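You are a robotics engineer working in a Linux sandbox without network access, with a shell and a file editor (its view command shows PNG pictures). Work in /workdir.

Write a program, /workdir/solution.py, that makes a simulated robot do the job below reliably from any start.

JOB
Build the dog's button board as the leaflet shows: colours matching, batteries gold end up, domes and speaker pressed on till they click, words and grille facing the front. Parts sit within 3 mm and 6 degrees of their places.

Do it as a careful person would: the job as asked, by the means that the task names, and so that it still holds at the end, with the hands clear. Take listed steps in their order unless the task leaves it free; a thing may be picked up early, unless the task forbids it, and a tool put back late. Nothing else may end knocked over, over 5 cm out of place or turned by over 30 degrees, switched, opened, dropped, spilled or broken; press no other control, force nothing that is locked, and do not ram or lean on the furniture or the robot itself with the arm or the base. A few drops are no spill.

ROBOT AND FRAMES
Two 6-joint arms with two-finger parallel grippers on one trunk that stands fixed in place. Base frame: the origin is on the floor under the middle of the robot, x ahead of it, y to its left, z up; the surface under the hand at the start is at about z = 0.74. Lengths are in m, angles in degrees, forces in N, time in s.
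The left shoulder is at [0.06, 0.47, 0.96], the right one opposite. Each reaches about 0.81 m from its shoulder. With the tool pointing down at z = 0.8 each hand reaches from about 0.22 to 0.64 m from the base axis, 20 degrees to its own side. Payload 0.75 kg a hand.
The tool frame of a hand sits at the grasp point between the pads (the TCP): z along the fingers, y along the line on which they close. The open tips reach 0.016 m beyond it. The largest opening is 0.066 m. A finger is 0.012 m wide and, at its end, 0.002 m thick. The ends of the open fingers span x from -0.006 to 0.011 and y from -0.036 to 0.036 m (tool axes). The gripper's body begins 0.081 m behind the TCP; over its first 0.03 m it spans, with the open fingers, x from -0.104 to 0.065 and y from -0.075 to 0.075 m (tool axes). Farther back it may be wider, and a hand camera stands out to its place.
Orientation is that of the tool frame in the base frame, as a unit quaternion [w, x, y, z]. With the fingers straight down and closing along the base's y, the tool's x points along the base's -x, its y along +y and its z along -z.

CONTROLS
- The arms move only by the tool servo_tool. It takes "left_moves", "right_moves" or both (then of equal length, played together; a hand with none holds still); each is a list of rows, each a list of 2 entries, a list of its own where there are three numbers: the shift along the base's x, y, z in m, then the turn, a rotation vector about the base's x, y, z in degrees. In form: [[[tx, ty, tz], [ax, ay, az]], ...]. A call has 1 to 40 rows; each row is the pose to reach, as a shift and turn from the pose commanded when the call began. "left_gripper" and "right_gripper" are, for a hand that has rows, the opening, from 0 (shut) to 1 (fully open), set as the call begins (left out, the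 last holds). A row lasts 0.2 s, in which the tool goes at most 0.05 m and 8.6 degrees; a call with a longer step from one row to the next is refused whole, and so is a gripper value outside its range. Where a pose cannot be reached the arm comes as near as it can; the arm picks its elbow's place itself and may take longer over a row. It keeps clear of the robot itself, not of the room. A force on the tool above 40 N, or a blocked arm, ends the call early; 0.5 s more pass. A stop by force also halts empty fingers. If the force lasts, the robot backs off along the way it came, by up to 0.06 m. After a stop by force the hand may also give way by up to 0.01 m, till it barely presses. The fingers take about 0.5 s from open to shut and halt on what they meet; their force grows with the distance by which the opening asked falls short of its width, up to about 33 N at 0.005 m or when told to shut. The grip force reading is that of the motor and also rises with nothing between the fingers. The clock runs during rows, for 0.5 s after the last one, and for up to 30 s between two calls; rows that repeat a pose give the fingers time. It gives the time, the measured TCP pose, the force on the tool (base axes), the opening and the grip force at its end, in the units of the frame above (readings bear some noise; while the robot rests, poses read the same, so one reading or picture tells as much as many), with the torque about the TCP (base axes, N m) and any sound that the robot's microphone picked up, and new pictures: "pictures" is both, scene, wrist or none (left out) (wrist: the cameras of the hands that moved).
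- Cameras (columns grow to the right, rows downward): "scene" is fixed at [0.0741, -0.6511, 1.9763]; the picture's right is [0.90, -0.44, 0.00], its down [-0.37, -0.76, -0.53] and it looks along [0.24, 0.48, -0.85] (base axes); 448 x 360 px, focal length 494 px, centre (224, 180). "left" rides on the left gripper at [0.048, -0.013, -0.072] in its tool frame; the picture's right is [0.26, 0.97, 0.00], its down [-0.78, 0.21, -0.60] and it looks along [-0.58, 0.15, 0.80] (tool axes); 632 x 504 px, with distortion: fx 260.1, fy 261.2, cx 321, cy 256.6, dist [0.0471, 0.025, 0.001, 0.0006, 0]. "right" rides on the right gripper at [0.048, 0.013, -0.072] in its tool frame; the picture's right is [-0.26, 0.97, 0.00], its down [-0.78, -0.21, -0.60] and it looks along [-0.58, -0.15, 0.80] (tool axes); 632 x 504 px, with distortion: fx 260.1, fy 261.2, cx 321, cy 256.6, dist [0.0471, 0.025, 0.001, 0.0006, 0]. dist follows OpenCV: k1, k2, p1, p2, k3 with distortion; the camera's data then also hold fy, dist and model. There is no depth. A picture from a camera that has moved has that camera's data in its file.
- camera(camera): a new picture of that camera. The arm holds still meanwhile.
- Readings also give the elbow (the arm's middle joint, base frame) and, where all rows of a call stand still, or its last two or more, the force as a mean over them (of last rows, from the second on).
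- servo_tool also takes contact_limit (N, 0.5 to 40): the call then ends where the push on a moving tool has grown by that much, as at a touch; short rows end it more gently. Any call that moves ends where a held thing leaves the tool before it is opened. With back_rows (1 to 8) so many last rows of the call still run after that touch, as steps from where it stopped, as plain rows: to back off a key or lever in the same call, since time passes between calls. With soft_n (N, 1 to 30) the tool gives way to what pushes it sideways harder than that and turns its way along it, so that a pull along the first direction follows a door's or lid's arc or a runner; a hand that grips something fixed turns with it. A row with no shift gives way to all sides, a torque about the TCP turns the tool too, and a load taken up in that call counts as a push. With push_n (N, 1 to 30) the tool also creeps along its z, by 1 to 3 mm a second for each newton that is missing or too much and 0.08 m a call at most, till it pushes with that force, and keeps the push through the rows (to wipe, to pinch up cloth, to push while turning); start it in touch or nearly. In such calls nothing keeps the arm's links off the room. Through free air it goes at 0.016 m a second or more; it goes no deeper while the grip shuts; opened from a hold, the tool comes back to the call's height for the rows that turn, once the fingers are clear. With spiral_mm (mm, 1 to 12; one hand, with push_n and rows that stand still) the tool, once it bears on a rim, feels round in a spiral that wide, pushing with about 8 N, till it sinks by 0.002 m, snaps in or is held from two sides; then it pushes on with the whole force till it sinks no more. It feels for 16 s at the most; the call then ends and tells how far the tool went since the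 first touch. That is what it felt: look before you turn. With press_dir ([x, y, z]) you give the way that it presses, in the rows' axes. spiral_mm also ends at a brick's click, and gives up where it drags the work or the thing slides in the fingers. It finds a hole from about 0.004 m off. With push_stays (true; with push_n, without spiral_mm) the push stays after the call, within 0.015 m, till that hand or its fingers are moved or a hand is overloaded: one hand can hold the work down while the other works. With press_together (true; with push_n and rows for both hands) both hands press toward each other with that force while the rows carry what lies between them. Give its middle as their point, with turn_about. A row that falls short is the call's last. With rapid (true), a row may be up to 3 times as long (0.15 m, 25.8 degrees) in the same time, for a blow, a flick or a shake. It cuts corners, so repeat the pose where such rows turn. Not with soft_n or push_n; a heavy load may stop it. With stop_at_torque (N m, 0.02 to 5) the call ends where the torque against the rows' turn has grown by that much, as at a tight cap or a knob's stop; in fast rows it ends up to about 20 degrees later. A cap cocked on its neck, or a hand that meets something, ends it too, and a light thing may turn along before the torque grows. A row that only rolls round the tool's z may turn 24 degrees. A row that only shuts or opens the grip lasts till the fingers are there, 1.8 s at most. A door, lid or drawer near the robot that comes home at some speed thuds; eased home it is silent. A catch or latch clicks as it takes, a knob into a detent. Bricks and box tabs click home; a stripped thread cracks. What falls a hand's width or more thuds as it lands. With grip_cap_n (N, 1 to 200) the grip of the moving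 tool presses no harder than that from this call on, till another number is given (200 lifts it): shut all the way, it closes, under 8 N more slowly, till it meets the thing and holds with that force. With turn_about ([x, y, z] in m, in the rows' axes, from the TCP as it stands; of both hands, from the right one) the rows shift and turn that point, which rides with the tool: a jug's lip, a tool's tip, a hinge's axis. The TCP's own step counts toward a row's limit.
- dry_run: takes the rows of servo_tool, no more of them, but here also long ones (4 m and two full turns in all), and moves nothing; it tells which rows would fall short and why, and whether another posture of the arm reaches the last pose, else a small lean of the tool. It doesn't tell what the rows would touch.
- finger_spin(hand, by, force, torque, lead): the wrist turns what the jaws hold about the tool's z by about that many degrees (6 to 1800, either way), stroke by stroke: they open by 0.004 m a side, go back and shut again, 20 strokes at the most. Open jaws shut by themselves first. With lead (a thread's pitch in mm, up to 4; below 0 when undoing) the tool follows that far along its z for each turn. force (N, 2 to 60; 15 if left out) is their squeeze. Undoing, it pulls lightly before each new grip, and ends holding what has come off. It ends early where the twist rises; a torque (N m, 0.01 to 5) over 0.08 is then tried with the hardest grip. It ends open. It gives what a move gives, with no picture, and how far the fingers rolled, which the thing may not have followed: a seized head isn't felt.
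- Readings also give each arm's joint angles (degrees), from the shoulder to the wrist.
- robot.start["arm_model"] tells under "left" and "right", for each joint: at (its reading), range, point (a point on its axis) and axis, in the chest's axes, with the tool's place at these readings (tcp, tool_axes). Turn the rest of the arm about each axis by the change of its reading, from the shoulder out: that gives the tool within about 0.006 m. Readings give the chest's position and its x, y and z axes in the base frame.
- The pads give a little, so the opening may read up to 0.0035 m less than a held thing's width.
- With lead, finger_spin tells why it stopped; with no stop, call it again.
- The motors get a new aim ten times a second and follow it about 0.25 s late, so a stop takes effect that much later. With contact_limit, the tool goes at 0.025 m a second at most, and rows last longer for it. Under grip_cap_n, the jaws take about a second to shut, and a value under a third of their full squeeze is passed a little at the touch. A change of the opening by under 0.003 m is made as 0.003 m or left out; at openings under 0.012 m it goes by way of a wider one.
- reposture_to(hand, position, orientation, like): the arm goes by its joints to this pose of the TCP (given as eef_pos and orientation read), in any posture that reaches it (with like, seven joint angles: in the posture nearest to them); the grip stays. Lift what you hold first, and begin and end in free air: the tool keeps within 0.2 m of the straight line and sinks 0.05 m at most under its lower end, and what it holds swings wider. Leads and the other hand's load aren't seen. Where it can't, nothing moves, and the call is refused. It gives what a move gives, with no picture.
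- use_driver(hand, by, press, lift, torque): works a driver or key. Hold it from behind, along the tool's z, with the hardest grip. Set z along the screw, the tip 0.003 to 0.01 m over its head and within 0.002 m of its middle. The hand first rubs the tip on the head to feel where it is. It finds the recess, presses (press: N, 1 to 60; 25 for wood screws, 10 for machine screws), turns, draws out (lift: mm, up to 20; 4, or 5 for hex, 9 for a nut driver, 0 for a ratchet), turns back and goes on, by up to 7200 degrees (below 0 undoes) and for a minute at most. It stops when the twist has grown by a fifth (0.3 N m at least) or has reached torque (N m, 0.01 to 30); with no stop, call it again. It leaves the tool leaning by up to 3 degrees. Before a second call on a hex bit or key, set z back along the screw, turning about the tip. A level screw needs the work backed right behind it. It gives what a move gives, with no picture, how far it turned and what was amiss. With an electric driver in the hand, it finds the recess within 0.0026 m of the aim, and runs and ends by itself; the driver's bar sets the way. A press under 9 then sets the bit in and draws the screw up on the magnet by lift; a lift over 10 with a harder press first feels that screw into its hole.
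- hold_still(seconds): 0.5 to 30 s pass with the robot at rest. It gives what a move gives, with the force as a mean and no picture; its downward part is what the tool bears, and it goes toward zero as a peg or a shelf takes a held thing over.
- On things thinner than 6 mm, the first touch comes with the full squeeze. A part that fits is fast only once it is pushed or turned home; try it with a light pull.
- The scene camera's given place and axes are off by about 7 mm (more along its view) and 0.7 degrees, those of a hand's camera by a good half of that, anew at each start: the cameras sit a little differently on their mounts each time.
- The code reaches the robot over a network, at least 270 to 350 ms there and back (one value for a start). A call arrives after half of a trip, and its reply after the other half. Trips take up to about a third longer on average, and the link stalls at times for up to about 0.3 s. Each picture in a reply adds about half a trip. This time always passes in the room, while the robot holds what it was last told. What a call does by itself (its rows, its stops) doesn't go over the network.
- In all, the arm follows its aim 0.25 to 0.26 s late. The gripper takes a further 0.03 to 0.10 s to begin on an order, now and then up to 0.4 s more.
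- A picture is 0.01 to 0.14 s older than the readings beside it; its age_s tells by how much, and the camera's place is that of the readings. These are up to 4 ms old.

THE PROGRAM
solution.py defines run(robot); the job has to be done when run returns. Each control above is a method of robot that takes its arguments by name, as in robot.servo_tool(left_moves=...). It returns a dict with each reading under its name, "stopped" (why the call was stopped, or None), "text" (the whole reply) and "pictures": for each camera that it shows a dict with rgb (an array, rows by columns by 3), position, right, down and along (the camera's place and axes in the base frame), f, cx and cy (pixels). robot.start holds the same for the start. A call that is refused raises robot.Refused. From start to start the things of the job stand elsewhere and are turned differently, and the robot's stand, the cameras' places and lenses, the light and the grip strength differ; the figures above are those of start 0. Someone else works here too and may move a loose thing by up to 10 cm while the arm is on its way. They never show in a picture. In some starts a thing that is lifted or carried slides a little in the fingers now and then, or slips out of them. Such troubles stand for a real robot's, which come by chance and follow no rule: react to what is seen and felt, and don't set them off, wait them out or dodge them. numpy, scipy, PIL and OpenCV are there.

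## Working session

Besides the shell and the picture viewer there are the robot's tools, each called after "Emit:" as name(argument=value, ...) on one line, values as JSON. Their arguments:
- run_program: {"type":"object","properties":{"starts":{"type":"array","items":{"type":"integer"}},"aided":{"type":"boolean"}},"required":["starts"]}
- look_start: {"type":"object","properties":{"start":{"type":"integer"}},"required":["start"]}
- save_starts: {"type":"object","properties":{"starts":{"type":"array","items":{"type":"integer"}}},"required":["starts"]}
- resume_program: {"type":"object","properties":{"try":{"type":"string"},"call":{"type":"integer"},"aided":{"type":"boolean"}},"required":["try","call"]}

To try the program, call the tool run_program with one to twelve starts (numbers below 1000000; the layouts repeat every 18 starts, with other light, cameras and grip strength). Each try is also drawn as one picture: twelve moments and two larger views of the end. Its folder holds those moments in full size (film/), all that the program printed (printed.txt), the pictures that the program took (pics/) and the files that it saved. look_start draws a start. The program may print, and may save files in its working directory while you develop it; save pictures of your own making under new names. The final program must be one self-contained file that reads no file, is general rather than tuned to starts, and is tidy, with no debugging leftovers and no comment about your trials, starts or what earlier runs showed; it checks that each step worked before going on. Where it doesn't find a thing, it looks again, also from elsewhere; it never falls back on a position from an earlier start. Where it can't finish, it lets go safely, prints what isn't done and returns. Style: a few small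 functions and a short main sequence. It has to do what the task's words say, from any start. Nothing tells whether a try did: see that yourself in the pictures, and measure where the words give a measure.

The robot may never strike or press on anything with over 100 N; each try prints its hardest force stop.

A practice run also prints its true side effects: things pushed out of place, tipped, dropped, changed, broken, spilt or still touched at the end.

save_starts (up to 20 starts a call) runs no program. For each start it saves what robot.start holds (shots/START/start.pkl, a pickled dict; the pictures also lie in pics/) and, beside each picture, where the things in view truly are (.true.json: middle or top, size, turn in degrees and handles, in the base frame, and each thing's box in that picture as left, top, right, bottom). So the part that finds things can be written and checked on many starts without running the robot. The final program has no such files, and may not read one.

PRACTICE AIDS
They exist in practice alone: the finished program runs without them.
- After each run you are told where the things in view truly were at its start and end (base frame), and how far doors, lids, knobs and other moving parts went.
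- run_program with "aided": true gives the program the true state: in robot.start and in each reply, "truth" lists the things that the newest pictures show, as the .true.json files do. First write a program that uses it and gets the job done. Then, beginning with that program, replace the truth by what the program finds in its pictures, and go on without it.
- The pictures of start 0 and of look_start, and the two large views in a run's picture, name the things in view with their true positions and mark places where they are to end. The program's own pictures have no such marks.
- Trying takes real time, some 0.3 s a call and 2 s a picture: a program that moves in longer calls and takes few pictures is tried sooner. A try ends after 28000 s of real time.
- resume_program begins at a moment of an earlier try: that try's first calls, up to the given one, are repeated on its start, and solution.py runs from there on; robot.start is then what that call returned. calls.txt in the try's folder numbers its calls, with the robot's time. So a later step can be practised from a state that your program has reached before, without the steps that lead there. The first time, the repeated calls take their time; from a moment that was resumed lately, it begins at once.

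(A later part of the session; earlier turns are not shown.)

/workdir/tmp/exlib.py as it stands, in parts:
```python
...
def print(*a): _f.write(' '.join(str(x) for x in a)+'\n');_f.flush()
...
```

View /workdir/tmp/a.png

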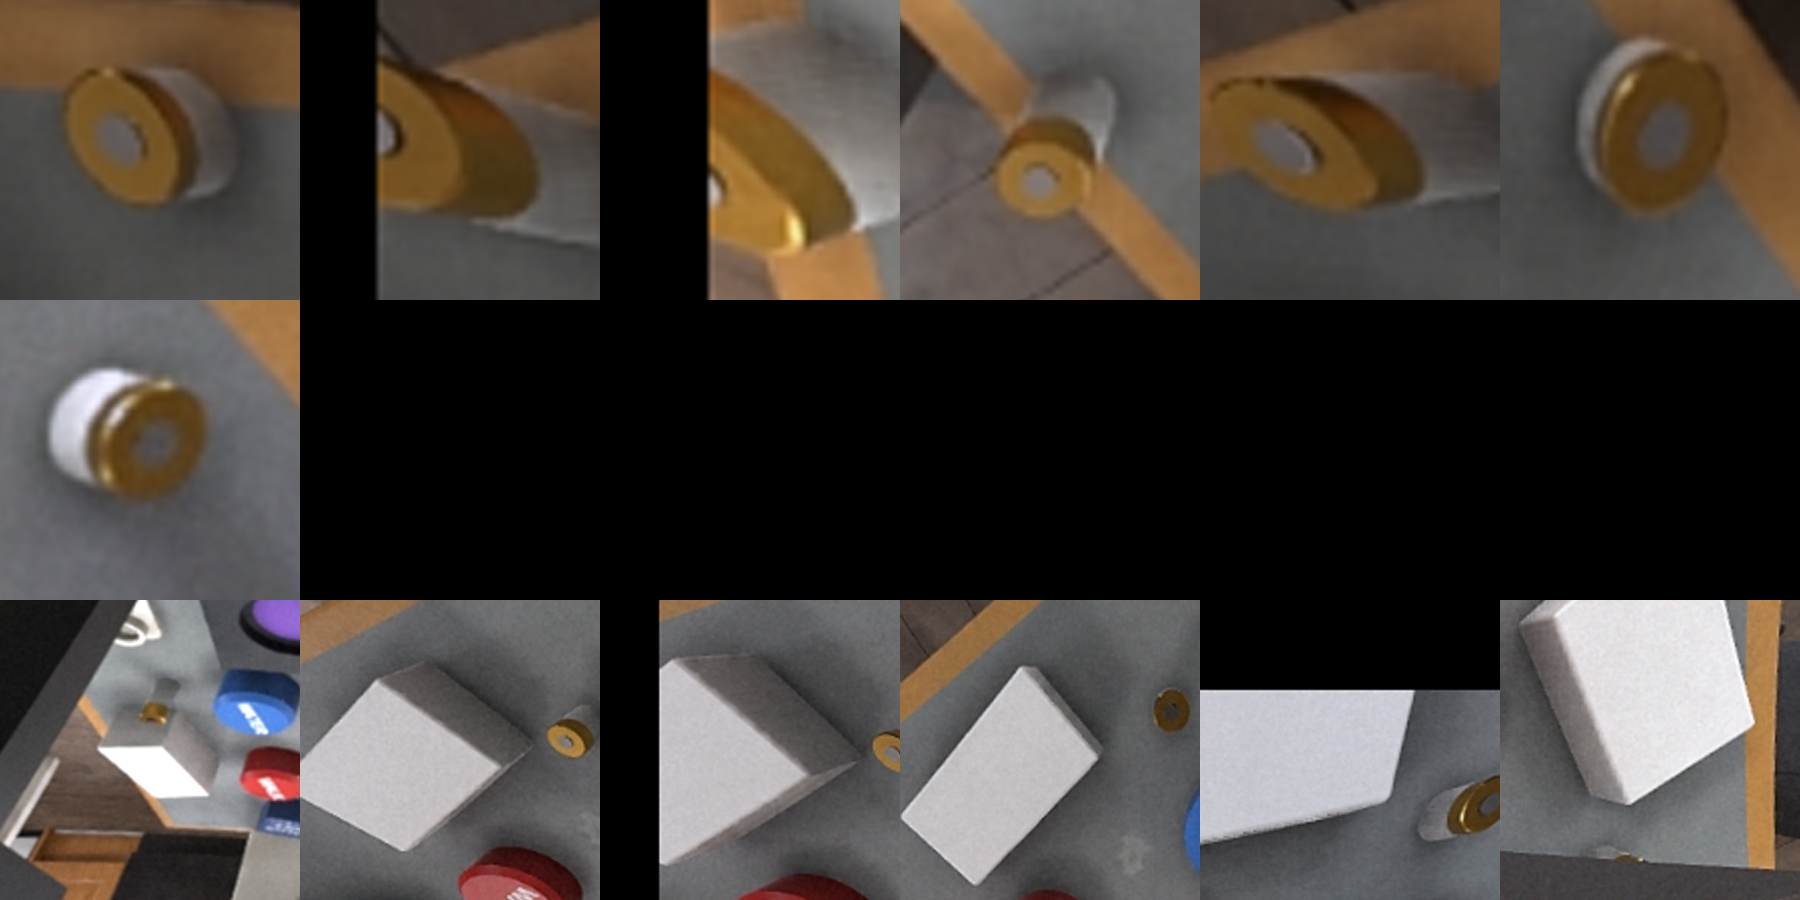

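```bash
cd /workdir && cat build.sh && wc -l src/* && cat src/a_geom.py src/b_arm.py
```

```text
#!/bin/bash
# ./build.sh            -> the plain program;   ./build.sh a b ... -> with src/a.py src/b.py appended
cd /workdir; cat src/[a-h]_*.py > solution.py
for f in "$@"; do cat src/$f.py >> solution.py; done
python3 -m py_compile solution.py
   96 src/a_geom.py
  136 src/b_arm.py
  125 src/c_vision.py
   49 src/d_board.py
   12 src/dev_log.py
  171 src/e_things.py
   89 src/f_plan.py
   34 src/x1.py
  712 total
"""Build the dog's button board: six bases, six batteries, six domes, then the speaker.

Lengths are in mm, angles in degrees, and poses are 4x4 matrices in the robot's base frame.
"""
from dataclasses import dataclass, replace
from itertools import product

import cv2
import numpy as np
from numpy.linalg import inv, norm
from scipy.optimize import least_squares
from scipy.spatial.transform import Rotation


class Trouble(Exception):
    """A step could not be done."""


# ---------------------------------------------------------------- geometry

X, Y, Z = range(3)


def shift(x=0.0, y=0.0, z=0.0):
    offset = np.stack(np.broadcast_arrays(x, y, z), -1)
    pose = np.tile(np.eye(4), offset.shape[:-1] + (1, 1))
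    pose[..., :3, 3] = offset
    return pose


def turn(axis, degrees):
    angle = np.radians(degrees)
    i, j = (axis + 1) % 3, (axis + 2) % 3
    pose = np.tile(np.eye(4), np.shape(angle) + (1, 1))
    pose[..., i, i] = pose[..., j, j] = np.cos(angle)
    pose[..., j, i], pose[..., i, j] = np.sin(angle), -np.sin(angle)
    return pose


def nudge(v):
    """The pose made of a shift v[:3] and a rotation vector v[3:]."""
    pose = np.eye(4)
    pose[:3, :3], pose[:3, 3] = cv2.Rodrigues(np.radians(v[3:]))[0], v[:3]
    return pose


def gap(start, end):
    """Shift and rotation vector, in base axes, that take one pose to another."""
    rotation = Rotation.from_matrix(end[:3, :3] @ start[:3, :3].T)
    return np.r_[end[:3, 3] - start[:3, 3], rotation.as_rotvec(degrees=True)]


def moved(pose, v):
    """The pose shifted by v[:3] and turned about its own origin by v[3:], in base axes."""
    return shift(*pose[:3, 3]) @ nudge(v) @ shift(*-pose[:3, 3]) @ pose


def apply(pose, points):
    return points @ np.swapaxes(pose[..., :3, :3], -1, -2) + pose[..., None, :3, 3]


def bearing(v):
    return np.degrees(np.arctan2(v[..., 1], v[..., 0]))


def wrap(degrees):
    return (degrees + 180) % 360 - 180


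def downward(azimuth, tilt, roll=0.0):
    """Fingers down, their tips leaning by tilt towards the azimuth."""
    return turn(Z, azimuth) @ turn(Y, -tilt) @ turn(X, roll) @ turn(Y, 180)


def rings(*radius_height):
    a = np.linspace(0, 2 * np.pi, 48, endpoint=False)
    return np.vstack([np.c_[r * np.cos(a), r * np.sin(a), np.full(48, z)] for r, z in radius_height])


def block(xs, ys, zs, step):
    axes = [np.linspace(a, b, 1 + int(np.ceil(abs(b - a) / step))) for a, b in (xs, ys, zs)]
    return np.array(list(product(*axes)))


def solve(misses, spread):
    """The correction, expected within spread, that best explains misses of about 1 and outliers."""
    spread = np.asarray(spread, float)
    free = np.diag(spread)[:, spread > 0]

    def cost(u):
        miss = misses(free @ u)
        return np.r_[np.sign(miss) * np.sqrt(np.log1p(miss ** 2)), u]

    return free @ least_squares(cost, np.zeros(free.shape[1]), method="lm", ftol=1e-4).x


# ---------------------------------------------------------------- the arms

UPPER_ARM, FOREARM, HAND = (60.0, 0.0, 300.0), 300.0, 199.7
LOWEST, HIGHEST = np.array([[-170, -95, 30, -165, 12, -168], [170, 66, 165, 165, 118, 168]])
PLAY = np.array([0.12, 1.0, 0.3, 0.1, 0.15, 0.1])   # a joint rests this far short of its command
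SAG = 0.0025                                        # the shoulder sinks this much per mm of reach
OPEN = 66.0


class Arm:
    """One arm. Its joint angles q are as read; `errors` turns them into true poses."""

    def __init__(self, robot, side):
        self.robot, self.side = robot, side
        self.shoulder = np.array([60.0, 470.0 if side == "left" else -470.0, 960.0])
        self.mounts = []                # the camera's pose on the hand, as each picture gives it
        self.errors = np.zeros(18)      # six each for the joints, the camera's mount and the stand
        self.read(robot.start)
        self.command, self.leads = self.forward(self.q), np.zeros(6)

    def forward(self, q):
        q = np.moveaxis(q, -1, 0)
        return (shift(*self.shoulder) @ turn(Z, q[0]) @ turn(Y, q[1]) @ shift(*UPPER_ARM)
                @ turn(Y, q[2]) @ shift(z=FOREARM) @ turn(Z, q[3]) @ turn(Y, q[4])
                @ turn(Z, q[5]) @ shift(z=HAND))

    def inverse(self, pose):
        wrist = pose[..., :3, 3] - HAND * pose[..., :3, 2] - self.shoulder
        upper, crank = norm(UPPER_ARM), np.arctan2(UPPER_ARM[0], UPPER_ARM[2])
        cosine = ((wrist ** 2).sum(-1) - upper ** 2 - FOREARM ** 2) / (2 * upper * FOREARM)
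        bend = np.arccos(np.clip(cosine, -1, 1))
        lean = np.arctan2(norm(wrist[..., :2], axis=-1), wrist[..., 2]) - crank
        lean = lean - np.arctan2(FOREARM * np.sin(bend), upper + FOREARM * np.cos(bend))
        waist, shoulder, elbow = bearing(wrist), np.degrees(lean), np.degrees(bend + crank)
        m = turn(Y, -shoulder - elbow) @ turn(Z, -waist) @ pose
        return np.stack([waist, shoulder, elbow, bearing(m[..., :2, 2]),
                         np.degrees(np.arccos(np.clip(m[..., 2, 2], -1, 1))),
                         bearing(m[..., 2, :2] * [-1, 1])], -1)

    def joints(self, pose):
        """Joint readings at which the tool truly has this pose; NaN where it is out of reach."""
        q = self.inverse(inv(self.stand(self.errors)) @ pose) - self.errors[:6]
        return np.where(((q > LOWEST) & (q < HIGHEST)).all(-1, keepdims=True), q, np.nan)

    def stand(self, errors):
        return moved(shift(*self.shoulder), errors[12:]) @ shift(*-self.shoulder)

    def tool(self, q=None, errors=None):
        """The tool's true pose, by default as it is now."""
        errors = self.errors if errors is None else errors
        return self.stand(errors) @ self.forward((self.q if q is None else q) + errors[:6])

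    def lens(self):
        """The camera's true pose in the tool frame."""
        return moved(nudge(np.mean(self.mounts, 0)), self.errors[6:12])

    def heading(self, point):
        return bearing(point[..., :2] - self.shoulder[:2])

    def read(self, reply):
        side = self.side
        pose = shift(*1000 * np.array(reply[side + "_eef_pos"]))
        pose[:3, :3] = Rotation.from_quat(np.roll(reply[side + "_orientation"], -1)).as_matrix()
        self.q, self.reply = self.inverse(pose), reply
        self.opening = 1000 * reply[side + "_opening"]
        self.force = np.array(reply[side + "_force"])

    def send(self, poses, opening=None, **options):
        """Command these poses in turn. Returns why the call was stopped, or None."""
        rows = []
        for pose in poses:
            last = rows[-1] if rows else self.command
            step = gap(last, pose)
            count = 1 + int(max(norm(step[:3]) / 46, norm(step[3:]) / 8))
            rows += [moved(last, step * (k + 1) / count) for k in range(count)]
        if opening is not None:
            options[self.side + "_gripper"] = min(opening / OPEN, 1.0)
        for first in range(0, len(rows), 40):
            batch = rows[first:first + 40]
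            steps = [gap(self.command, pose) for pose in batch]
            options[self.side + "_moves"] = [[list(s[:3] / 1000), list(s[3:])] for s in steps]
            self.read(self.robot.servo_tool(**options))
            if self.reply["stopped"]:
                here = self.forward(self.q)
                self.command = min(batch, key=lambda pose: norm(gap(pose, here)))
                return self.reply["stopped"]
            self.command = batch[-1]
        return None

    def aims(self, path):
        """Commands that make the joints follow a path in spite of their sag and play."""
        steps = np.diff(np.vstack([self.q, path]), axis=0)
        aims = []
        for q, step in zip(path, steps):
            self.leads = np.clip(self.leads + step / 0.15, -1, 1)
            aims.append(q + PLAY * self.leads)
            aims[-1][1] -= SAG * norm(self.forward(q)[:2, 3] - self.shoulder[:2])
        return self.forward(np.array(aims))

    def path(self, start, end, step=30.0):
        """Poses from start to end, with the wrist on a straight line."""
        ends = []
        for pose in (start, end):
            wrist = pose[:3, 3] - HAND * pose[:3, 2]
            upright = turn(Z, -self.heading(wrist)) @ pose @ turn(Y, 180)
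            angles = Rotation.from_matrix(upright[:3, :3]).as_euler("ZYX", degrees=True)
            ends.append(np.r_[wrist, angles[0] + self.heading(wrist), -angles[1], angles[2]])
        change = ends[1] - ends[0]
        count = 1 + int(max(norm(gap(start, end)[:3]), 5 * norm(change[3:])) / step)
        v = np.linspace(ends[0], ends[1], count + 1)[1:].T
        return shift(*v[:3]) @ downward(*v[3:]) @ shift(z=HAND)

    def move(self, *stops, step=30.0, **options):
        """Go through true tool poses."""
        legs = [self.path(a, b, step) for a, b in zip((self.tool(),) + stops, stops)]
        path = self.joints(np.concatenate(legs))
        if np.isnan(path[-1]).any():
            raise Trouble("a place is out of reach")
        return self.send(self.aims(path[~np.isnan(path[:, 0])]), **options)

    def reset(self):
        """In free air: make the command known again after a call that chose its own."""
        pose = self.aims([self.q])[0]
        quaternion = np.roll(Rotation.from_matrix(pose[:3, :3]).as_quat(), 1)
        self.read(self.robot.reposture_to(
            hand=self.side, position=list(pose[:3, 3] / 1000), orientation=list(quaternion),
            like=list(self.reply[self.side + "_joint angles"])))
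        self.command = pose

    def rest(self, rows=1, **options):
        """Stand still, with the command drawn back into the joints' play so that they don't creep."""
        q = self.inverse(self.command) - PLAY * self.leads * 0.6
        self.leads = self.leads * 0.4
        return self.send([self.forward(q)] * rows, **options)
```

```bash
cd /workdir && cat src/c_vision.py src/d_board.py src/f_plan.py
```

```text
# ---------------------------------------------------------------- pictures

HUES = {"red": (357, 13), "orange": (22, 11), "yellow": (51, 13), "green": (135, 35),
        "blue": (214, 19), "purple": (272, 27), "gold": (37, 14)}       # middle, half width
COLOURS = list(HUES)[:6]


def fingers(opening):
    """Points of the two fingers in the tool frame."""
    sections = [(16, -3, 8, 3), (8, -6, 11, 5), (0, -9, 13, 8), (-10, -13, 16, 13),
                (-20, -18, 19, 18), (-32, -24, 22, 24), (-45, -30, 25, 28), (-60, -30, 25, 42)]
    finger = np.vstack([block((back, front), (opening / 2, opening / 2 + thick), (z, z), 14)
                        for z, back, front, thick in sections])
    return finger, finger * [1, -1, 1]


def tint(rgb, colour):
    """How strongly pixels show a colour."""
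    if colour == "white":
        return rgb.min(-1)
    hue, saturation, value = np.moveaxis(cv2.cvtColor(rgb, cv2.COLOR_RGB2HSV), -1, 0)
    middle, width = HUES[colour]
    return saturation * value * np.clip((width + 2 - abs(wrap(hue - middle))) / 4, 0, 1)


class Shot:
    """A picture from a hand camera, scaled so that the grey of the room reads 1."""

    def __init__(self, arm):
        picture = arm.reply["pictures"][arm.side]
        read = shift(*1000 * np.array(picture["position"]))
        read[:3, :3] = np.array([picture["right"], picture["down"], picture["along"]]).T
        self.arm, self.q, self.mount = arm, arm.q, inv(arm.forward(arm.q)) @ read
        arm.mounts.append(gap(np.eye(4), self.mount))
        self.focal = np.array([picture["f"], picture["fy"]])
        self.centre = np.array([picture["cx"], picture["cy"]])
        self.distortion = np.array(picture["dist"], float)
        self.rgb = picture["rgb"].astype(np.float32)
        self.pose, self.patches = self.placed(arm.errors), {}
        self.clear = np.zeros(self.rgb.shape[:2], np.uint8)
        self.clear[4:-4, 4:-4] = 1
        for finger in fingers(arm.opening):
            hull = cv2.convexHull(self.project(apply(arm.tool(), finger)).astype(np.int32))
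            cv2.fillConvexPoly(self.clear, hull, 0)
        pixels = self.rgb[self.clear > 0][::7]
        grey = pixels[np.ptp(pixels, axis=1) < 0.2 * pixels.max(1)]
        self.rgb /= np.median(grey, axis=0)

    def placed(self, errors):
        """The camera's true pose, given the arm's errors."""
        return self.arm.tool(self.q, errors) @ moved(self.mount, errors[6:12])

    def project(self, points, pose=None):
        pose = self.pose if pose is None else pose
        local = (points - pose[:3, 3]) @ pose[:3, :3]
        xy = local[..., :2] / np.maximum(local[..., 2:], 1.0)
        k1, k2, p1, p2, _ = self.distortion
        r2 = np.minimum((xy ** 2).sum(-1, keepdims=True), 4.0)
        near = np.clip(xy, -2, 2)
        return self.centre + self.focal * (
            xy * (1 + k1 * r2 + k2 * r2 ** 2) + 2 * near * (near @ [[p2], [p1]]) + r2 * [p2, p1])

    def rays(self, pixels):
        matrix = np.diag([*self.focal, 1.0])
        matrix[:2, 2] = self.centre
        xy = cv2.undistortPoints(np.reshape(pixels, (-1, 1, 2)).astype(float), matrix, self.distortion)
        return np.c_[xy[:, 0], np.ones(len(xy))] @ self.pose[:3, :3].T

    def ground(self, pixels, z):
        """Where the pixels' rays meet the level z."""
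        rays, eye = self.rays(pixels), self.pose[:3, 3]
        return eye + rays * (z - eye[2]) / np.minimum(rays[:, 2:], -1e-3)

    def sample(self, pixels, image=None):
        pixels = pixels.astype(np.float32)
        return cv2.remap(self.rgb if image is None else image, pixels[..., 0], pixels[..., 1],
                         cv2.INTER_LINEAR)

    def sees(self, points):
        return self.sample(self.project(points)[None], self.clear)[0] > 0

    def blobs(self, colour, z):
        """Middle, width, length and bearing, on the level z, of each patch of a colour."""
        if colour not in self.patches:
            least = 1.35 if colour == "white" else 0.3 * self.rgb.max(-1) + 0.06
            mask = self.clear * (tint(self.rgb, colour) > least)
            self.patches[colour] = cv2.findContours(mask, cv2.RETR_EXTERNAL, cv2.CHAIN_APPROX_SIMPLE)[0]
        for contour in self.patches[colour]:
            if cv2.contourArea(contour) > 20:
                middle, (a, b), angle = cv2.minAreaRect(self.ground(contour, z)[:, :2].astype(np.float32))
                yield np.array([*middle, z]), min(a, b), max(a, b), angle + 90 * (b > a)

    def outline(self, points):
        """Points spaced round the silhouette of a convex body, and their outward normals."""
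        pixels = self.project(points)
        hull = cv2.convexHull(pixels.astype(np.float32), returnPoints=False)[:, 0]
        hull = np.r_[hull, hull[0]]
        length = np.r_[0, np.cumsum(norm(np.diff(pixels[hull], axis=0), axis=1))]
        along = np.linspace(0, length[-1], 56, endpoint=False)
        here, ahead = (np.column_stack([np.interp(along + d, length, c) for c in points[hull].T])
                       for d in (0.1, 0.6))
        tangents = self.project(ahead) - self.project(here)
        return here, tangents[:, ::-1] * [1, -1] / (norm(tangents, axis=1, keepdims=True) + 1e-9)

    def edges(self, points, normals, colour, reach):
        """Pixels near the points where a colour ends along the normals, and which were found."""
        steps = np.arange(-reach - 2, reach + 2.1, 0.5)
        pixels = self.project(points)
        lines = pixels[:, None] + steps[:, None] * normals[:, None]
        sideways = normals[:, None, ::-1] * [1, -1]
        level = tint(sum(self.sample(lines + k * sideways) for k in (-1, 0, 1)) / 3, colour)
        drop = level[:, 2:-6] - level[:, 6:-2]
        ends = level[:, 8:] < (0.85 if colour == "white" else 0.5) * level[:, :-8]
        best = np.clip((drop * ends).argmax(1), 1, drop.shape[1] - 2)
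        before, peak, after = (drop[np.arange(len(best)), best + k] for k in (-1, 0, 1))
        offset = steps[4 + best] + 0.25 * (after - before) / np.maximum(2 * peak - before - after, 1e-6)
        found = (peak > 0.05) & (peak >= before) & (peak >= after) & ends[np.arange(len(best)), best]
        return pixels + offset[:, None] * normals, found


def snap(arm):
    arm.rest(pictures="wrist")
    return Shot(arm)


# ---------------------------------------------------------------- the board

TABLE, BOARD_TOP, SOCKET_FLOOR = 740.0, 758.0, 751.0
SOCKETS = np.array([[x, y, SOCKET_FLOOR - TABLE] for x in (18.0, -60.0) for y in (78.0, 0.0, -78.0)])
DISC = rings((22.1, 0))


def discs(shot):
    """Colour and middle of each patch that is sized like a socket's disc and has a dark rim."""
    found = []
    for colour in COLOURS:
        for middle, narrow, wide, _ in shot.blobs(colour, SOCKET_FLOOR):
            rim = shot.sample(shot.project(middle + rings((33, 7)))[None])[0]
            if 32 < narrow and wide < 54 and np.mean(rim.max(1) < 0.75) > 0.8:
                found.append((colour, middle))
    return found


def spot_board(shot):
    """The board's pose and its sockets' colours, if the picture shows all six."""
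    found = discs(shot)
    middles = np.array([middle for _, middle in found])
    for right, left in product(middles, repeat=2):
        yaw = wrap(bearing(left - right) - 90)
        if abs(norm(left - right) - 156) > 20 or abs(yaw) > 45:
            continue
        board = shift(*(left + right) / 2) @ turn(Z, yaw) @ shift(*-SOCKETS[1])
        distance = norm(apply(board, SOCKETS)[:, None] - middles, axis=2)
        colours = [found[k][0] for k in distance.argmin(1)]
        if distance.min(1).max() < 16 and len(set(colours)) == 6:
            return board, dict(zip(colours, SOCKETS))
    return None


def disc_pixel(shot, colour, middle):
    """The exact pixel of a disc's middle, or None if too little of its edge shows."""
    for reach in (5, 2):
        points, normals = shot.outline(middle + DISC)
        pixels, found = shot.edges(points, normals, colour, reach)
        sight = shot.pose[:3, 3] - points
        at_rim = points + sight * (BOARD_TOP - SOCKET_FLOOR) / sight[:, 2:] - middle
        found &= (norm(at_rim[:, :2], axis=1) < 26.5) & shot.sees(points)
        if found.sum() < 34:
            return None
        middle = middle + solve(
            lambda v: ((shot.project(points + v) - pixels) * normals).sum(1)[found] / 0.4, [5, 5, 0])
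    return shot.project(middle)


# ---------------------------------------------------------------- room to move

CELL = 2.0
GRID = np.stack(np.meshgrid(np.arange(100, 940, CELL), np.arange(-660, 760, CELL), indexing="ij"), -1)
MARGINS = (0, 2, 5, 9, 14)
PALM = np.vstack([block((-35, 20), (-75, 75), (-73, -97), 15), block((38, 65), (-26, 26), (-70, -95), 14),
                  block((-104, -60), (-22, 22), (-88, -135), 15), block((-38, 38), (-38, 38), (-100, -230), 26)])


def hand(opening):
    return np.vstack([*fingers(opening), PALM])


def raise_to(heights, points):
    """Enter a convex body into a height map."""
    hull = cv2.convexHull(np.round((points[:, 1::-1] - GRID[0, 0, ::-1]) / CELL).astype(np.int32))
    inside = cv2.fillConvexPoly(np.zeros(heights.shape, np.uint8), hull, 1) > 0
    heights[inside] = np.maximum(heights[inside], points[:, 2].max())


def fixtures(board):
    """Heights of the table, of the robot's stand and of the leaflet that leans behind the board."""
    local = (GRID - board[:2, 3]) @ board[:2, :2]
    heights = TABLE + np.clip(1.6 * (local[..., 0] - 116), 0, 330) * (abs(local[..., 1]) < 216)
    heights[GRID[..., 0] < 178] = 836
    heights[np.hypot(GRID[..., 0] - 60, abs(GRID[..., 1]) - 470) < 110] = 1000
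    return heights.astype(np.float32)


class Terrain:
    """A height map that tells how much room the hand has."""

    def __init__(self, heights):
        sizes = [1 + 2 * round(margin / CELL) for margin in MARGINS]
        self.levels = [cv2.dilate(heights, cv2.getStructuringElement(cv2.MORPH_ELLIPSE, (s, s))).ravel()
                       for s in sizes]

    def room(self, poses, points, headroom=np.inf):
        """The widest margin that points of the tool keep at each pose; -1 where they touch."""
        world = apply(poses.astype(np.float32), points.astype(np.float32))
        i, j = (np.clip(((world[..., k] - GRID[0, 0, k]) / CELL + 0.5).astype(int), 0, GRID.shape[k] - 1)
                for k in (X, Y))
        cells, room = i * GRID.shape[1] + j, np.full(poses.shape[:-2], -1.0)
        for margin, level in zip(MARGINS, self.levels):
            room[(world[..., 2] > level[cells] + np.minimum(margin, headroom)).all(-1)] = margin
        return room


def raised(arm, pose, height, back=0.0):
    """The pose higher up, drawn towards the shoulder by back and as far as the reach demands."""
    wrist = pose[:3, 3] - HAND * pose[:3, 2] + [0, 0, height] - arm.shoulder
    out = norm(wrist[:2])
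    limit = np.sqrt(max(596 ** 2 - wrist[2] ** 2, 0))
    return shift(*wrist[:2] * (min(out - back, limit) / out - 1), height) @ pose


def route(arm, terrain, end, points):
    """The lowest clear way to a pose: up, across and down."""
    start = arm.tool()
    halfway = arm.path(start, end, 10)
    halfway = halfway[len(halfway) // 2]
    for margin in (14, 5):
        for height, back in sorted(product((0, 15, 30, 50, 75, 105, 140, 190), (0, 70, 150)), key=sum):
            level = min(start[2, 3], end[2, 3]) + height
            stops = [raised(arm, pose, max(level - pose[2, 3], 0), b)
                     for pose, b in ((start, 0), (halfway, back), (end, 0))]
            way = np.concatenate([arm.path(*stops[:2], 12), arm.path(*stops[1:], 12)])
            q = arm.joints(way)
            if abs(np.diff(q, axis=0)).max() < 30 and terrain.room(way, points).min() >= margin:
                return stops + [end]
    raise Trouble("there is no clear way to a place")


def lookout(arm, terrain, target, distance, swing=0.0, tilt=0.0, ray=8.0):
    """A clear pose, near the one asked for, whose camera has the target at `ray` degrees from the fingers."""
    options = np.array(list(product((1, 1.2, 1.45), range(-60, 61, 15), range(-10, 41, 5), (0, 15, 28))))
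    scale, more_swing, more_tilt, more_ray = options.T
    sight = turn(Y, -np.minimum(ray + more_ray, 40))[:, :3, 2] * (distance * scale)[:, None]
    poses = (shift(*target) @ downward(arm.heading(target) + swing + more_swing, tilt + more_tilt)
             @ shift(*(np.array([-48, 0, 72]) - sight).T))
    cost = 60 * (scale - 1) + abs(more_swing) / 2 + abs(more_tilt) + more_ray / 2
    reachable = ~np.isnan(arm.joints(poses)[:, 0])
    poses, cost = poses[reachable], cost[reachable]
    clear = terrain.room(poses, hand(OPEN)) >= 14
    if not clear.any():
        raise Trouble("there is no place to look from")
    return poses[clear][cost[clear].argmin()]
```

```bash
cd /workdir && cat src/e_things.py src/dev_log.py src/x1.py tmp/off.py tmp/t6.py tmp/t8.py
```

```text
# ---------------------------------------------------------------- the parts

# Each part has its origin in the middle of its foot, z up its axis and x towards its back.
SOLIDS = {"base": rings((27, 0), (27, 16), (22.3, 21)),
          "battery": rings((7.75, 0), (7.75, 27)),
          "dome": rings((27, 0), (27, 18), (23, 22)),
          "speaker": block((-14, 14), (-45, 45), (0, 46), 14)}
BASE_BODY, COLLAR = rings((26.85, 0.5), (26.85, 15.5)), rings((22.3, 16), (22.3, 20.5))
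GOLD_CAP, SPEAKER_TOP = rings((7.6, 18), (7.6, 26)), block((-13.7, 13.7), (-44.7, 44.7), (46, 46), 14)
WORDS = ("WALK", "TREAT", "PLAY", "YARD", "WATER", "BED")
ON_TABLE, ANY_WAY = (6, 6, 0, 0, 0, 0), (6, 6, 6, 8, 8, 0)


@dataclass(eq=False)
class Thing:
    kind: str
    colour: str
    pose: np.ndarray
    fitted: bool = False        # it sits in its place on the board

    def __str__(self):
        return f"{self.colour} {self.kind}"

    @property
    def solid(self):
        return apply(self.pose, SOLIDS[self.kind])

    @property
    def middle(self):
        return apply(self.pose, SOLIDS[self.kind][:, 2].max() * np.array([0, 0, 0.5]))[0]

    @property
    def upright(self):
        return self.pose[2, 2] > 0.9


def traces(thing, shot, pose):
    """The edges that a part should show: points, normals, and the colour that ends there."""
    if thing.kind != "base":
        body = {"dome": SOLIDS["dome"], "battery": GOLD_CAP, "speaker": SPEAKER_TOP}[thing.kind]
        yield *shot.outline(apply(pose, body)), thing.colour
        if thing.kind == "battery" and not thing.upright:
            points, normals = shot.outline(apply(pose, SOLIDS["battery"]))
            bare = apply(inv(pose), points)[:, 2] < 16
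            yield points[bare], normals[bare], "white"
        return
    body = np.maximum(BASE_BODY, [-99, -99, BOARD_TOP - SOCKET_FLOOR]) if thing.fitted else BASE_BODY
    (outer, out), (inner, into) = shot.outline(apply(pose, body)), shot.outline(apply(pose, COLLAR))
    between = shot.project(outer)[:, None] - shot.project(inner)
    beyond, within = (between * into).sum(2).max(1) > 2.5, (between * out[:, None]).sum(2).min(0) > 2.5
    yield outer[beyond], out[beyond], thing.colour
    yield inner[within], -into[within], thing.colour


def fit(thing, shots, spread=ON_TABLE, reach=6):
    """Move a part's pose onto the edges in the pictures. Returns the share of them met in each."""
    start, shares = thing.pose, []
    spread = np.array(spread, float)
    if thing.kind == "speaker" or not thing.upright:
        spread[5] = 10
    for reach in (reach, 3, 2):
        seen, pose = [], thing.pose
        for shot in shots:
            if shot.sees(thing.middle[None])[0]:
                parts = [(points, normals, *shot.edges(points, normals, colour, reach))
                         for points, normals, colour in traces(thing, shot, pose) if len(points)]
                points, normals, pixels, found = map(np.concatenate, zip(*parts))
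                visible = shot.sees(points)
                if visible.mean() > 0.6:
                    keep = found & visible
                    seen.append((shot, apply(inv(pose), points[keep]), normals[keep], pixels[keep], visible.sum()))
        if sum(len(entry[1]) for entry in seen) < 12:
            return np.zeros(len(seen))

        def misses(pose):
            return [((shot.project(apply(pose, points)) - pixels) * normals).sum(1)
                    for shot, points, normals, pixels, _ in seen]

        thing.pose = moved(start, solve(lambda v: np.concatenate(misses(moved(start, v))) / (reach / 3), spread))
        shares = [(abs(miss) < 1.2).sum() / entry[-1] for miss, entry in zip(misses(thing.pose), seen)]
    return np.array(shares)


def colours_at(shots, points):
    """The colours of a set of points in each picture that shows them all."""
    return [shot.sample(shot.project(points)[None])[0] for shot in shots if shot.sees(points).all()]


def lying_battery(shots, cap):
    """Guesses at a battery that lies with its gold end here, the brightest body first."""
    guesses = [shift(*cap) @ turn(Z, yaw) @ turn(Y, 90) @ shift(z=-22) for yaw in range(0, 360, 20)]
    body = block((-7, -7), (-3, 3), (3, 15), 3)
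    whiteness = [np.sum([np.percentile(seen.min(1), 20) for seen in colours_at(shots, apply(pose, body))])
                 for pose in guesses]
    return [Thing("battery", "gold", guesses[k]) for k in np.argsort(whiteness)[:-4:-1]]


def guesses(shots):
    """Parts that the patches of colour in the pictures might be."""
    for shot, colour in product(shots, COLOURS):
        for middle, narrow, wide, _ in shot.blobs(colour, TABLE + 11):
            if 36 < narrow < 66 and 46 < wide < 85:
                tops = colours_at(shots, middle + rings((18, 10)))
                coloured = [np.mean(tint(top[None], colour) > 0.25 * top.max(1)) > 0.6 for top in tops]
                yield [Thing("dome" if 3 * sum(coloured) > len(tops) else "base", colour, shift(*middle[:2], TABLE))]
    for shot in shots:
        for middle, narrow, wide, yaw in shot.blobs("white", TABLE + 46):
            if 22 < narrow < 45 and 80 < wide < 108:
                yield [Thing("speaker", "white", shift(*middle[:2], TABLE) @ turn(Z, wrap(2 * yaw + 180) / 2))]
    for shot in shots:
        for middle, narrow, wide, _ in shot.blobs("gold", TABLE + 23):
            if 9 < narrow < 20 and 12 < wide < 26:
                yield [Thing("battery", "gold", shift(*middle[:2], TABLE))]
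    for shot in shots:
        for middle, narrow, wide, _ in shot.blobs("gold", TABLE + 9):
            if 5 < narrow < 18 and 11 < wide < 24:
                yield lying_battery(shots, middle - [0, 0, 1.3])


def detect(shots, known=()):
    """The loose parts that at least two of the pictures agree on, apart from those known."""
    things = []
    for options in guesses(shots):
        place = apply(options[0].pose, np.array([0, 0, 22]))[0]
        if any(norm((other.middle - place)[:2]) < (15 if other.kind == "battery" else 30)
               for other in [*things, *known]):
            continue
        scores = []
        for thing in options:
            shares = fit(thing, shots, (6, 6, 3 if thing.kind == "battery" and thing.upright else 0, 0, 0, 0))
            good = shares[shares > 0.5]
            scores.append(good.sum() * (len(good) >= max(2, len(shares) / 3)))
        if max(scores) > 0:
            things.append(options[np.argmax(scores)])
    return things


def landmarks(shot, board, sockets, things, window):
    """Numbers and pixels of the sockets' discs, then of the things, that a picture shows well."""
    for colour, middle in discs(shot):
        if norm(middle - apply(board, sockets[colour])[0]) < window:
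            pixel = disc_pixel(shot, colour, middle)
            if pixel is not None:
                yield list(sockets).index(colour), pixel
    for number, thing in enumerate(things, len(sockets)):
        thing = replace(thing)
        if shot.sees(thing.solid).all() and fit(thing, [shot]).sum() > 0.85:
            yield number, shot.project(thing.middle)


def calibrate(arms, shots, board, sockets, things, window):
    """Find the arms' errors and the board's pose that make all the pictures agree."""
    seen = [(shot, list(landmarks(shot, board, sockets, things, window))) for shot in shots]
    seen = [(shot, *map(np.array, zip(*marks))) for shot, marks in seen if marks]
    middles = np.reshape([thing.middle for thing in things], (-1, 3))

    def misses(v):
        errors = dict(zip(arms, (v[6:24], v[24:42])))
        points = np.vstack([apply(moved(board, v[:6]), np.array(list(sockets.values()))),
                            middles + v[42:].reshape(-1, 3)])
        return np.concatenate([shot.project(points[numbers], shot.placed(errors[shot.arm])) - pixels
                               for shot, numbers, pixels in seen]).ravel() * 12 / window

    arm_spread = [0.7, 0.5, 0.4, 2.5, 2, 3] + [4, 4, 4, 0.3, 0.3, 0.3] + [2, 2, 2, 0.3, 0.3, 0]
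    v = solve(misses, [20, 20, 0.3, 0, 0, 5] + 2 * arm_spread + len(things) * [10, 10, 0])
    arms[0].errors, arms[1].errors = v[6:24], v[24:42]
    for shot in shots:
        shot.pose = shot.placed(shot.arm.errors)
    return moved(board, v[:6])


import pickle as _pickle, time as _time
_f = open('dbg.txt', 'w')
np.set_printoptions(precision=1, suppress=True, linewidth=220)
def dbg(*a): _f.write(' '.join(str(x) for x in a) + '\n'); _f.flush()
LOG = []
class Spy:
    def __init__(s, robot): s.r = robot; s.start = robot.start; s.Refused = robot.Refused; LOG.append(('start', {}, robot.start))
    def __getattr__(s, n):
        def f(**kw):
            o = getattr(s.r, n)(**kw); LOG.append((n, kw, o)); return o
        return f
def dump(extra=None): _pickle.dump((LOG, extra), open('log.pkl', 'wb'))
def park(arm, terrain): arm.move(*route(arm, terrain, shift(330, arm.shoulder[1], 1030) @ downward(0, 0), hand(OPEN)), step=40)
def look(arm, terrain, *a):
    arm.move(*route(arm, terrain, lookout(arm, terrain, *a), hand(OPEN)), step=40, opening=OPEN)
    return snap(arm)
def run(robot):
    robot = Spy(robot)
    try: main(robot)
    finally: dump()
def main(robot):
    arms = [Arm(robot, s) for s in ('left', 'right')]
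    for a in arms: a.reset()
    terrain = Terrain(np.full(GRID.shape[:2], 950, np.float32))
    park(arms[1], terrain); L = arms[0]
    shots = []
    for x, y in ((490, 70), (420, 70), (560, 70), (490, -40), (490, 180)):
        shots.append(look(L, terrain, np.array([x, y, TABLE]), 380, -L.heading(np.array([x, y])) - 15, 15)); got = spot_board(shots[-1]); dbg('board', x, y, got is not None, L.tool()[:3,3])
        if got: break
    board, sockets = got
    H = np.maximum(fixtures(board), 860); local = (GRID - board[:2, 3]) @ board[:2, :2]
    near = (abs(local[..., 1]) < 250); H[near] = np.maximum(fixtures(board), 810)[near]
    terrain = Terrain(H)
    c = apply(board, np.array([-21., 0, 11]))[0]
    for a in arms:
        sg = 1 if a.side == 'left' else -1
        V = [(c, 300, 85, 0, 30), (c, 260, 50, -5, 38), (c, 220, 30, 15, 8), (c, 240, 0, 28, 8), (c, 280, 0, -20, 40), (c, 250, -35, 20, 8), (c, 250, -50, 0, 36), (c, 260, -100, -15, 8)]
        for dx, dy, az in ((-170, 40, 0), (-170, 170, 60), (-120, 330, 0), (0, 230, 0), (-20, 320, -60), (120, 380, 0), (100, 380, 60)):
            V.append((apply(board, np.array([dx, sg * dy, 0.]))[0], 280, az, -5, 8))
        for t, dist, az, tilt, ray in V:
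            try: shots.append(look(a, terrain, t, dist, sg * az, tilt, ray))
            except Trouble as e: dbg(e, a.side, dist, az, tilt); continue
            dbg(a.side, a.tool()[:3, 3], a.q, a.reply['stopped'])
        park(a, terrain)
    t0 = _time.time(); board = calibrate(arms, shots, board, sockets)
    dbg(_time.time() - t0, gap(np.eye(4), board), arms[0].errors, arms[1].errors)
import sys,pickle,glob,time
exec(''.join(open(f).read() for f in sorted(glob.glob('src/[a-h]_*.py'))))
np.set_printoptions(precision=1,suppress=True,linewidth=200)
class Fake: pass
def load(run):
    LOG,extra=pickle.load(open(glob.glob(f'runs/{run}*/log.pkl')[0],'rb'))
    r=Fake();r.start=LOG[0][2];arms=[Arm(r,s) for s in('left','right')];shots=[]
    for k,(n,kw,o) in enumerate(LOG[1:]):
        for a in arms:
            if a.side in o.get('pictures',{}) and a.side+'_moves' in kw:
                a.read(o);s=Shot(a);s.k=k+1;s.truth=o.get('truth');s.opening=a.opening;shots.append(s)
    return LOG,extra,arms,shots
def show(s,scale=110): return np.clip(s.rgb*scale,0,255).astype(np.uint8)[:,:,::-1].copy()
def dots(im,px,col,f=1):
    for u in np.reshape(px,(-1,2)): cv2.circle(im,tuple(((u+.5)*f*16-8).astype(int)),12,col,-1,cv2.LINE_AA,4)
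def sheet(ims,cols,name='tmp/a.png',f=1):
    h=max(i.shape[0] for i in ims);w=max(i.shape[1] for i in ims);o=np.zeros(((len(ims)+cols-1)//cols*h,cols*w,3),np.uint8)
    for k,i in enumerate(ims): o[k//cols*h:k//cols*h+i.shape[0],k%cols*w:k%cols*w+i.shape[1]]=i
    cv2.imwrite(name,cv2.resize(o,None,fx=f,fy=f,interpolation=cv2.INTER_AREA) if f!=1 else o)
def cached(n):
    A,S,board,sockets,T=pickle.load(open(f'tmp/S{n}.pkl','rb'))
    arms=[Arm.__new__(Arm) for a in A];shots=[Shot.__new__(Shot) for s in S]
    for a,d in zip(arms,A): a.__dict__=d
    for s,d in zip(shots,S): s.__dict__=d;s.arm=arms[s.arm];s.patches={};s.rgb=s.rgb.astype(np.float32)
    return arms,shots,board,sockets,T
def crop(s,P,r,f=3,scale=110):
    u=s.project(np.array(P,float));M=np.array([[f,0,f*(r-u[0])],[0,f,f*(r-u[1])]],float)
    return cv2.warpAffine(show(s,scale),M,(int(2*r*f),int(2*r*f)),flags=cv2.INTER_CUBIC),(lambda px:(px-u+r)*f)
def dot(im,px,col):
    for u in np.reshape(px,(-1,2)): cv2.circle(im,tuple((u*16).astype(int)),14,col,-1,cv2.LINE_AA,4)
exec(open('tmp/off.py').read())
for run in sys.argv[1:]:
    LOG,M,arms,shots=load(run+'/../'+run);n=run[9:]
    for s in shots:
        got=spot_board(s)
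        if got:break
    board,sockets=got;t0=time.time()
    for w in (40,8): board=calibrate(arms,shots,board,sockets,[],w)
    t1=time.time();th=detect(shots);t2=time.time()
    board=calibrate(arms,shots,board,sockets,[t for t in th if t.kind in('base','dome')],6);t3=time.time()
    T={}
    for s in shots:
        for t in s.truth or []: T[(t['name'],tuple(t['centre']))]=t
    print(run,len(th),np.diff([t0,t1,t2,t3]),gap(np.eye(4),board)[[0,1,5]],[t['centre'] for t in T.values() if t['name']=='button board'],arms[0].errors[12:],arms[1].errors[12:])
    for s in shots: s.rgb=s.rgb.astype(np.float16)
    for a in arms: a.robot=None;a.reply=None
    pickle.dump(([a.__dict__ for a in arms],[{**s.__dict__,'arm':arms.index(s.arm)} for s in shots],board,sockets,list(T.values())),open(f'tmp/S{n}.pkl','wb'))
exec(open('tmp/off.py').read())
for n in map(int,sys.argv[1:]):
    arms,shots,board,sockets,T=cached(n)
    tb=np.array([t['centre'] for t in T if t['name']=='button board'][0])*1000
    t0=time.time();th=detect(shots);print(n,len(th),'time',round(time.time()-t0,1))
    pickle.dump([t.__dict__ for t in th],open(f'tmp/T{n}.pkl','wb'))
    for t in th:
        m=t.middle;c=[np.array(x['centre'])*1000-tb*[1,1,0]+board[:3,3]*[1,1,0] for x in T if t.kind in x['name']]
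        d=min((m-x for x in c),key=norm) if c else None
        print('  ',str(t).ljust(14),m.round(),'err',d if d is not None and norm(d)<20 else '-',(fit(t,shots,(3,3,3*(t.kind=='battery'),0,0,0),3)*10).astype(int),'' if t.upright else bearing(t.pose[:3,2]))
```

```bash
cd /workdir && ls shots shots/* | head -40; ls runs; cat tmp/v.py; python3 - <<'E'
import cv2,glob,numpy as np
ims=[]
for n in range(18):
    f=glob.glob(f'shots/{n}/pics/*scene.png')
    im=cv2.imread(f[0]); ims.append(im)
print(ims[0].shape)
E
```

```text
shots:
0
1
10
11
12
13
14
15
16
17
2
3
4
5
6
7
8
9

shots/0:
pics
start.pkl

shots/1:
pics
start.pkl

shots/10:
pics
start.pkl

shots/11:
pics
start.pkl

shots/12:
pics
start.pkl

002_start0
003_start0
003_start11
003_start13
003_start3
004_start0
005_start0
006_start0
007_start0
008_start0
008_start7
009_start0
009_start1
009_start10
009_start17
009_start9
import sys, cv2, numpy as np
# usage: v.py out scale cols file[:x0,y0,x1,y1] ...
out=sys.argv[1]; s=float(sys.argv[2]); cols=int(sys.argv[3])
ims=[]
for a in sys.argv[4:]:
    if ':' in a:
        f,b=a.split(':'); b=list(map(int,b.split(',')))
        im=cv2.imread(f)[b[1]:b[3],b[0]:b[2]]
    else: im=cv2.imread(a)
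    ims.append(cv2.resize(im,None,fx=s,fy=s,interpolation=cv2.INTER_CUBIC if s>=1 else cv2.INTER_AREA))
h=max(i.shape[0] for i in ims); w=max(i.shape[1] for i in ims)
rows=(len(ims)+cols-1)//cols
o=np.zeros((rows*h,cols*w,3),np.uint8)
for k,i in enumerate(ims):
    o[k//cols*h:k//cols*h+i.shape[0],k%cols*w:k%cols*w+i.shape[1]]=i
cv2.imwrite(out,o)
(360, 448, 3)
```

```bash
cd /workdir && python3 tmp/v.py tmp/a.png 1.7 3 $(for n in 0 1 2 3 4 5 6 7 8; do echo $(ls shots/$n/pics/*scene.png):60,20,440,340; done) && python3 tmp/v.py tmp/b.png 1.7 3 $(for n in 9 10 11 12 13 14 15 16 17; do echo $(ls shots/$n/pics/*scene.png):60,20,440,340; done)
```

```text
(no output)
```

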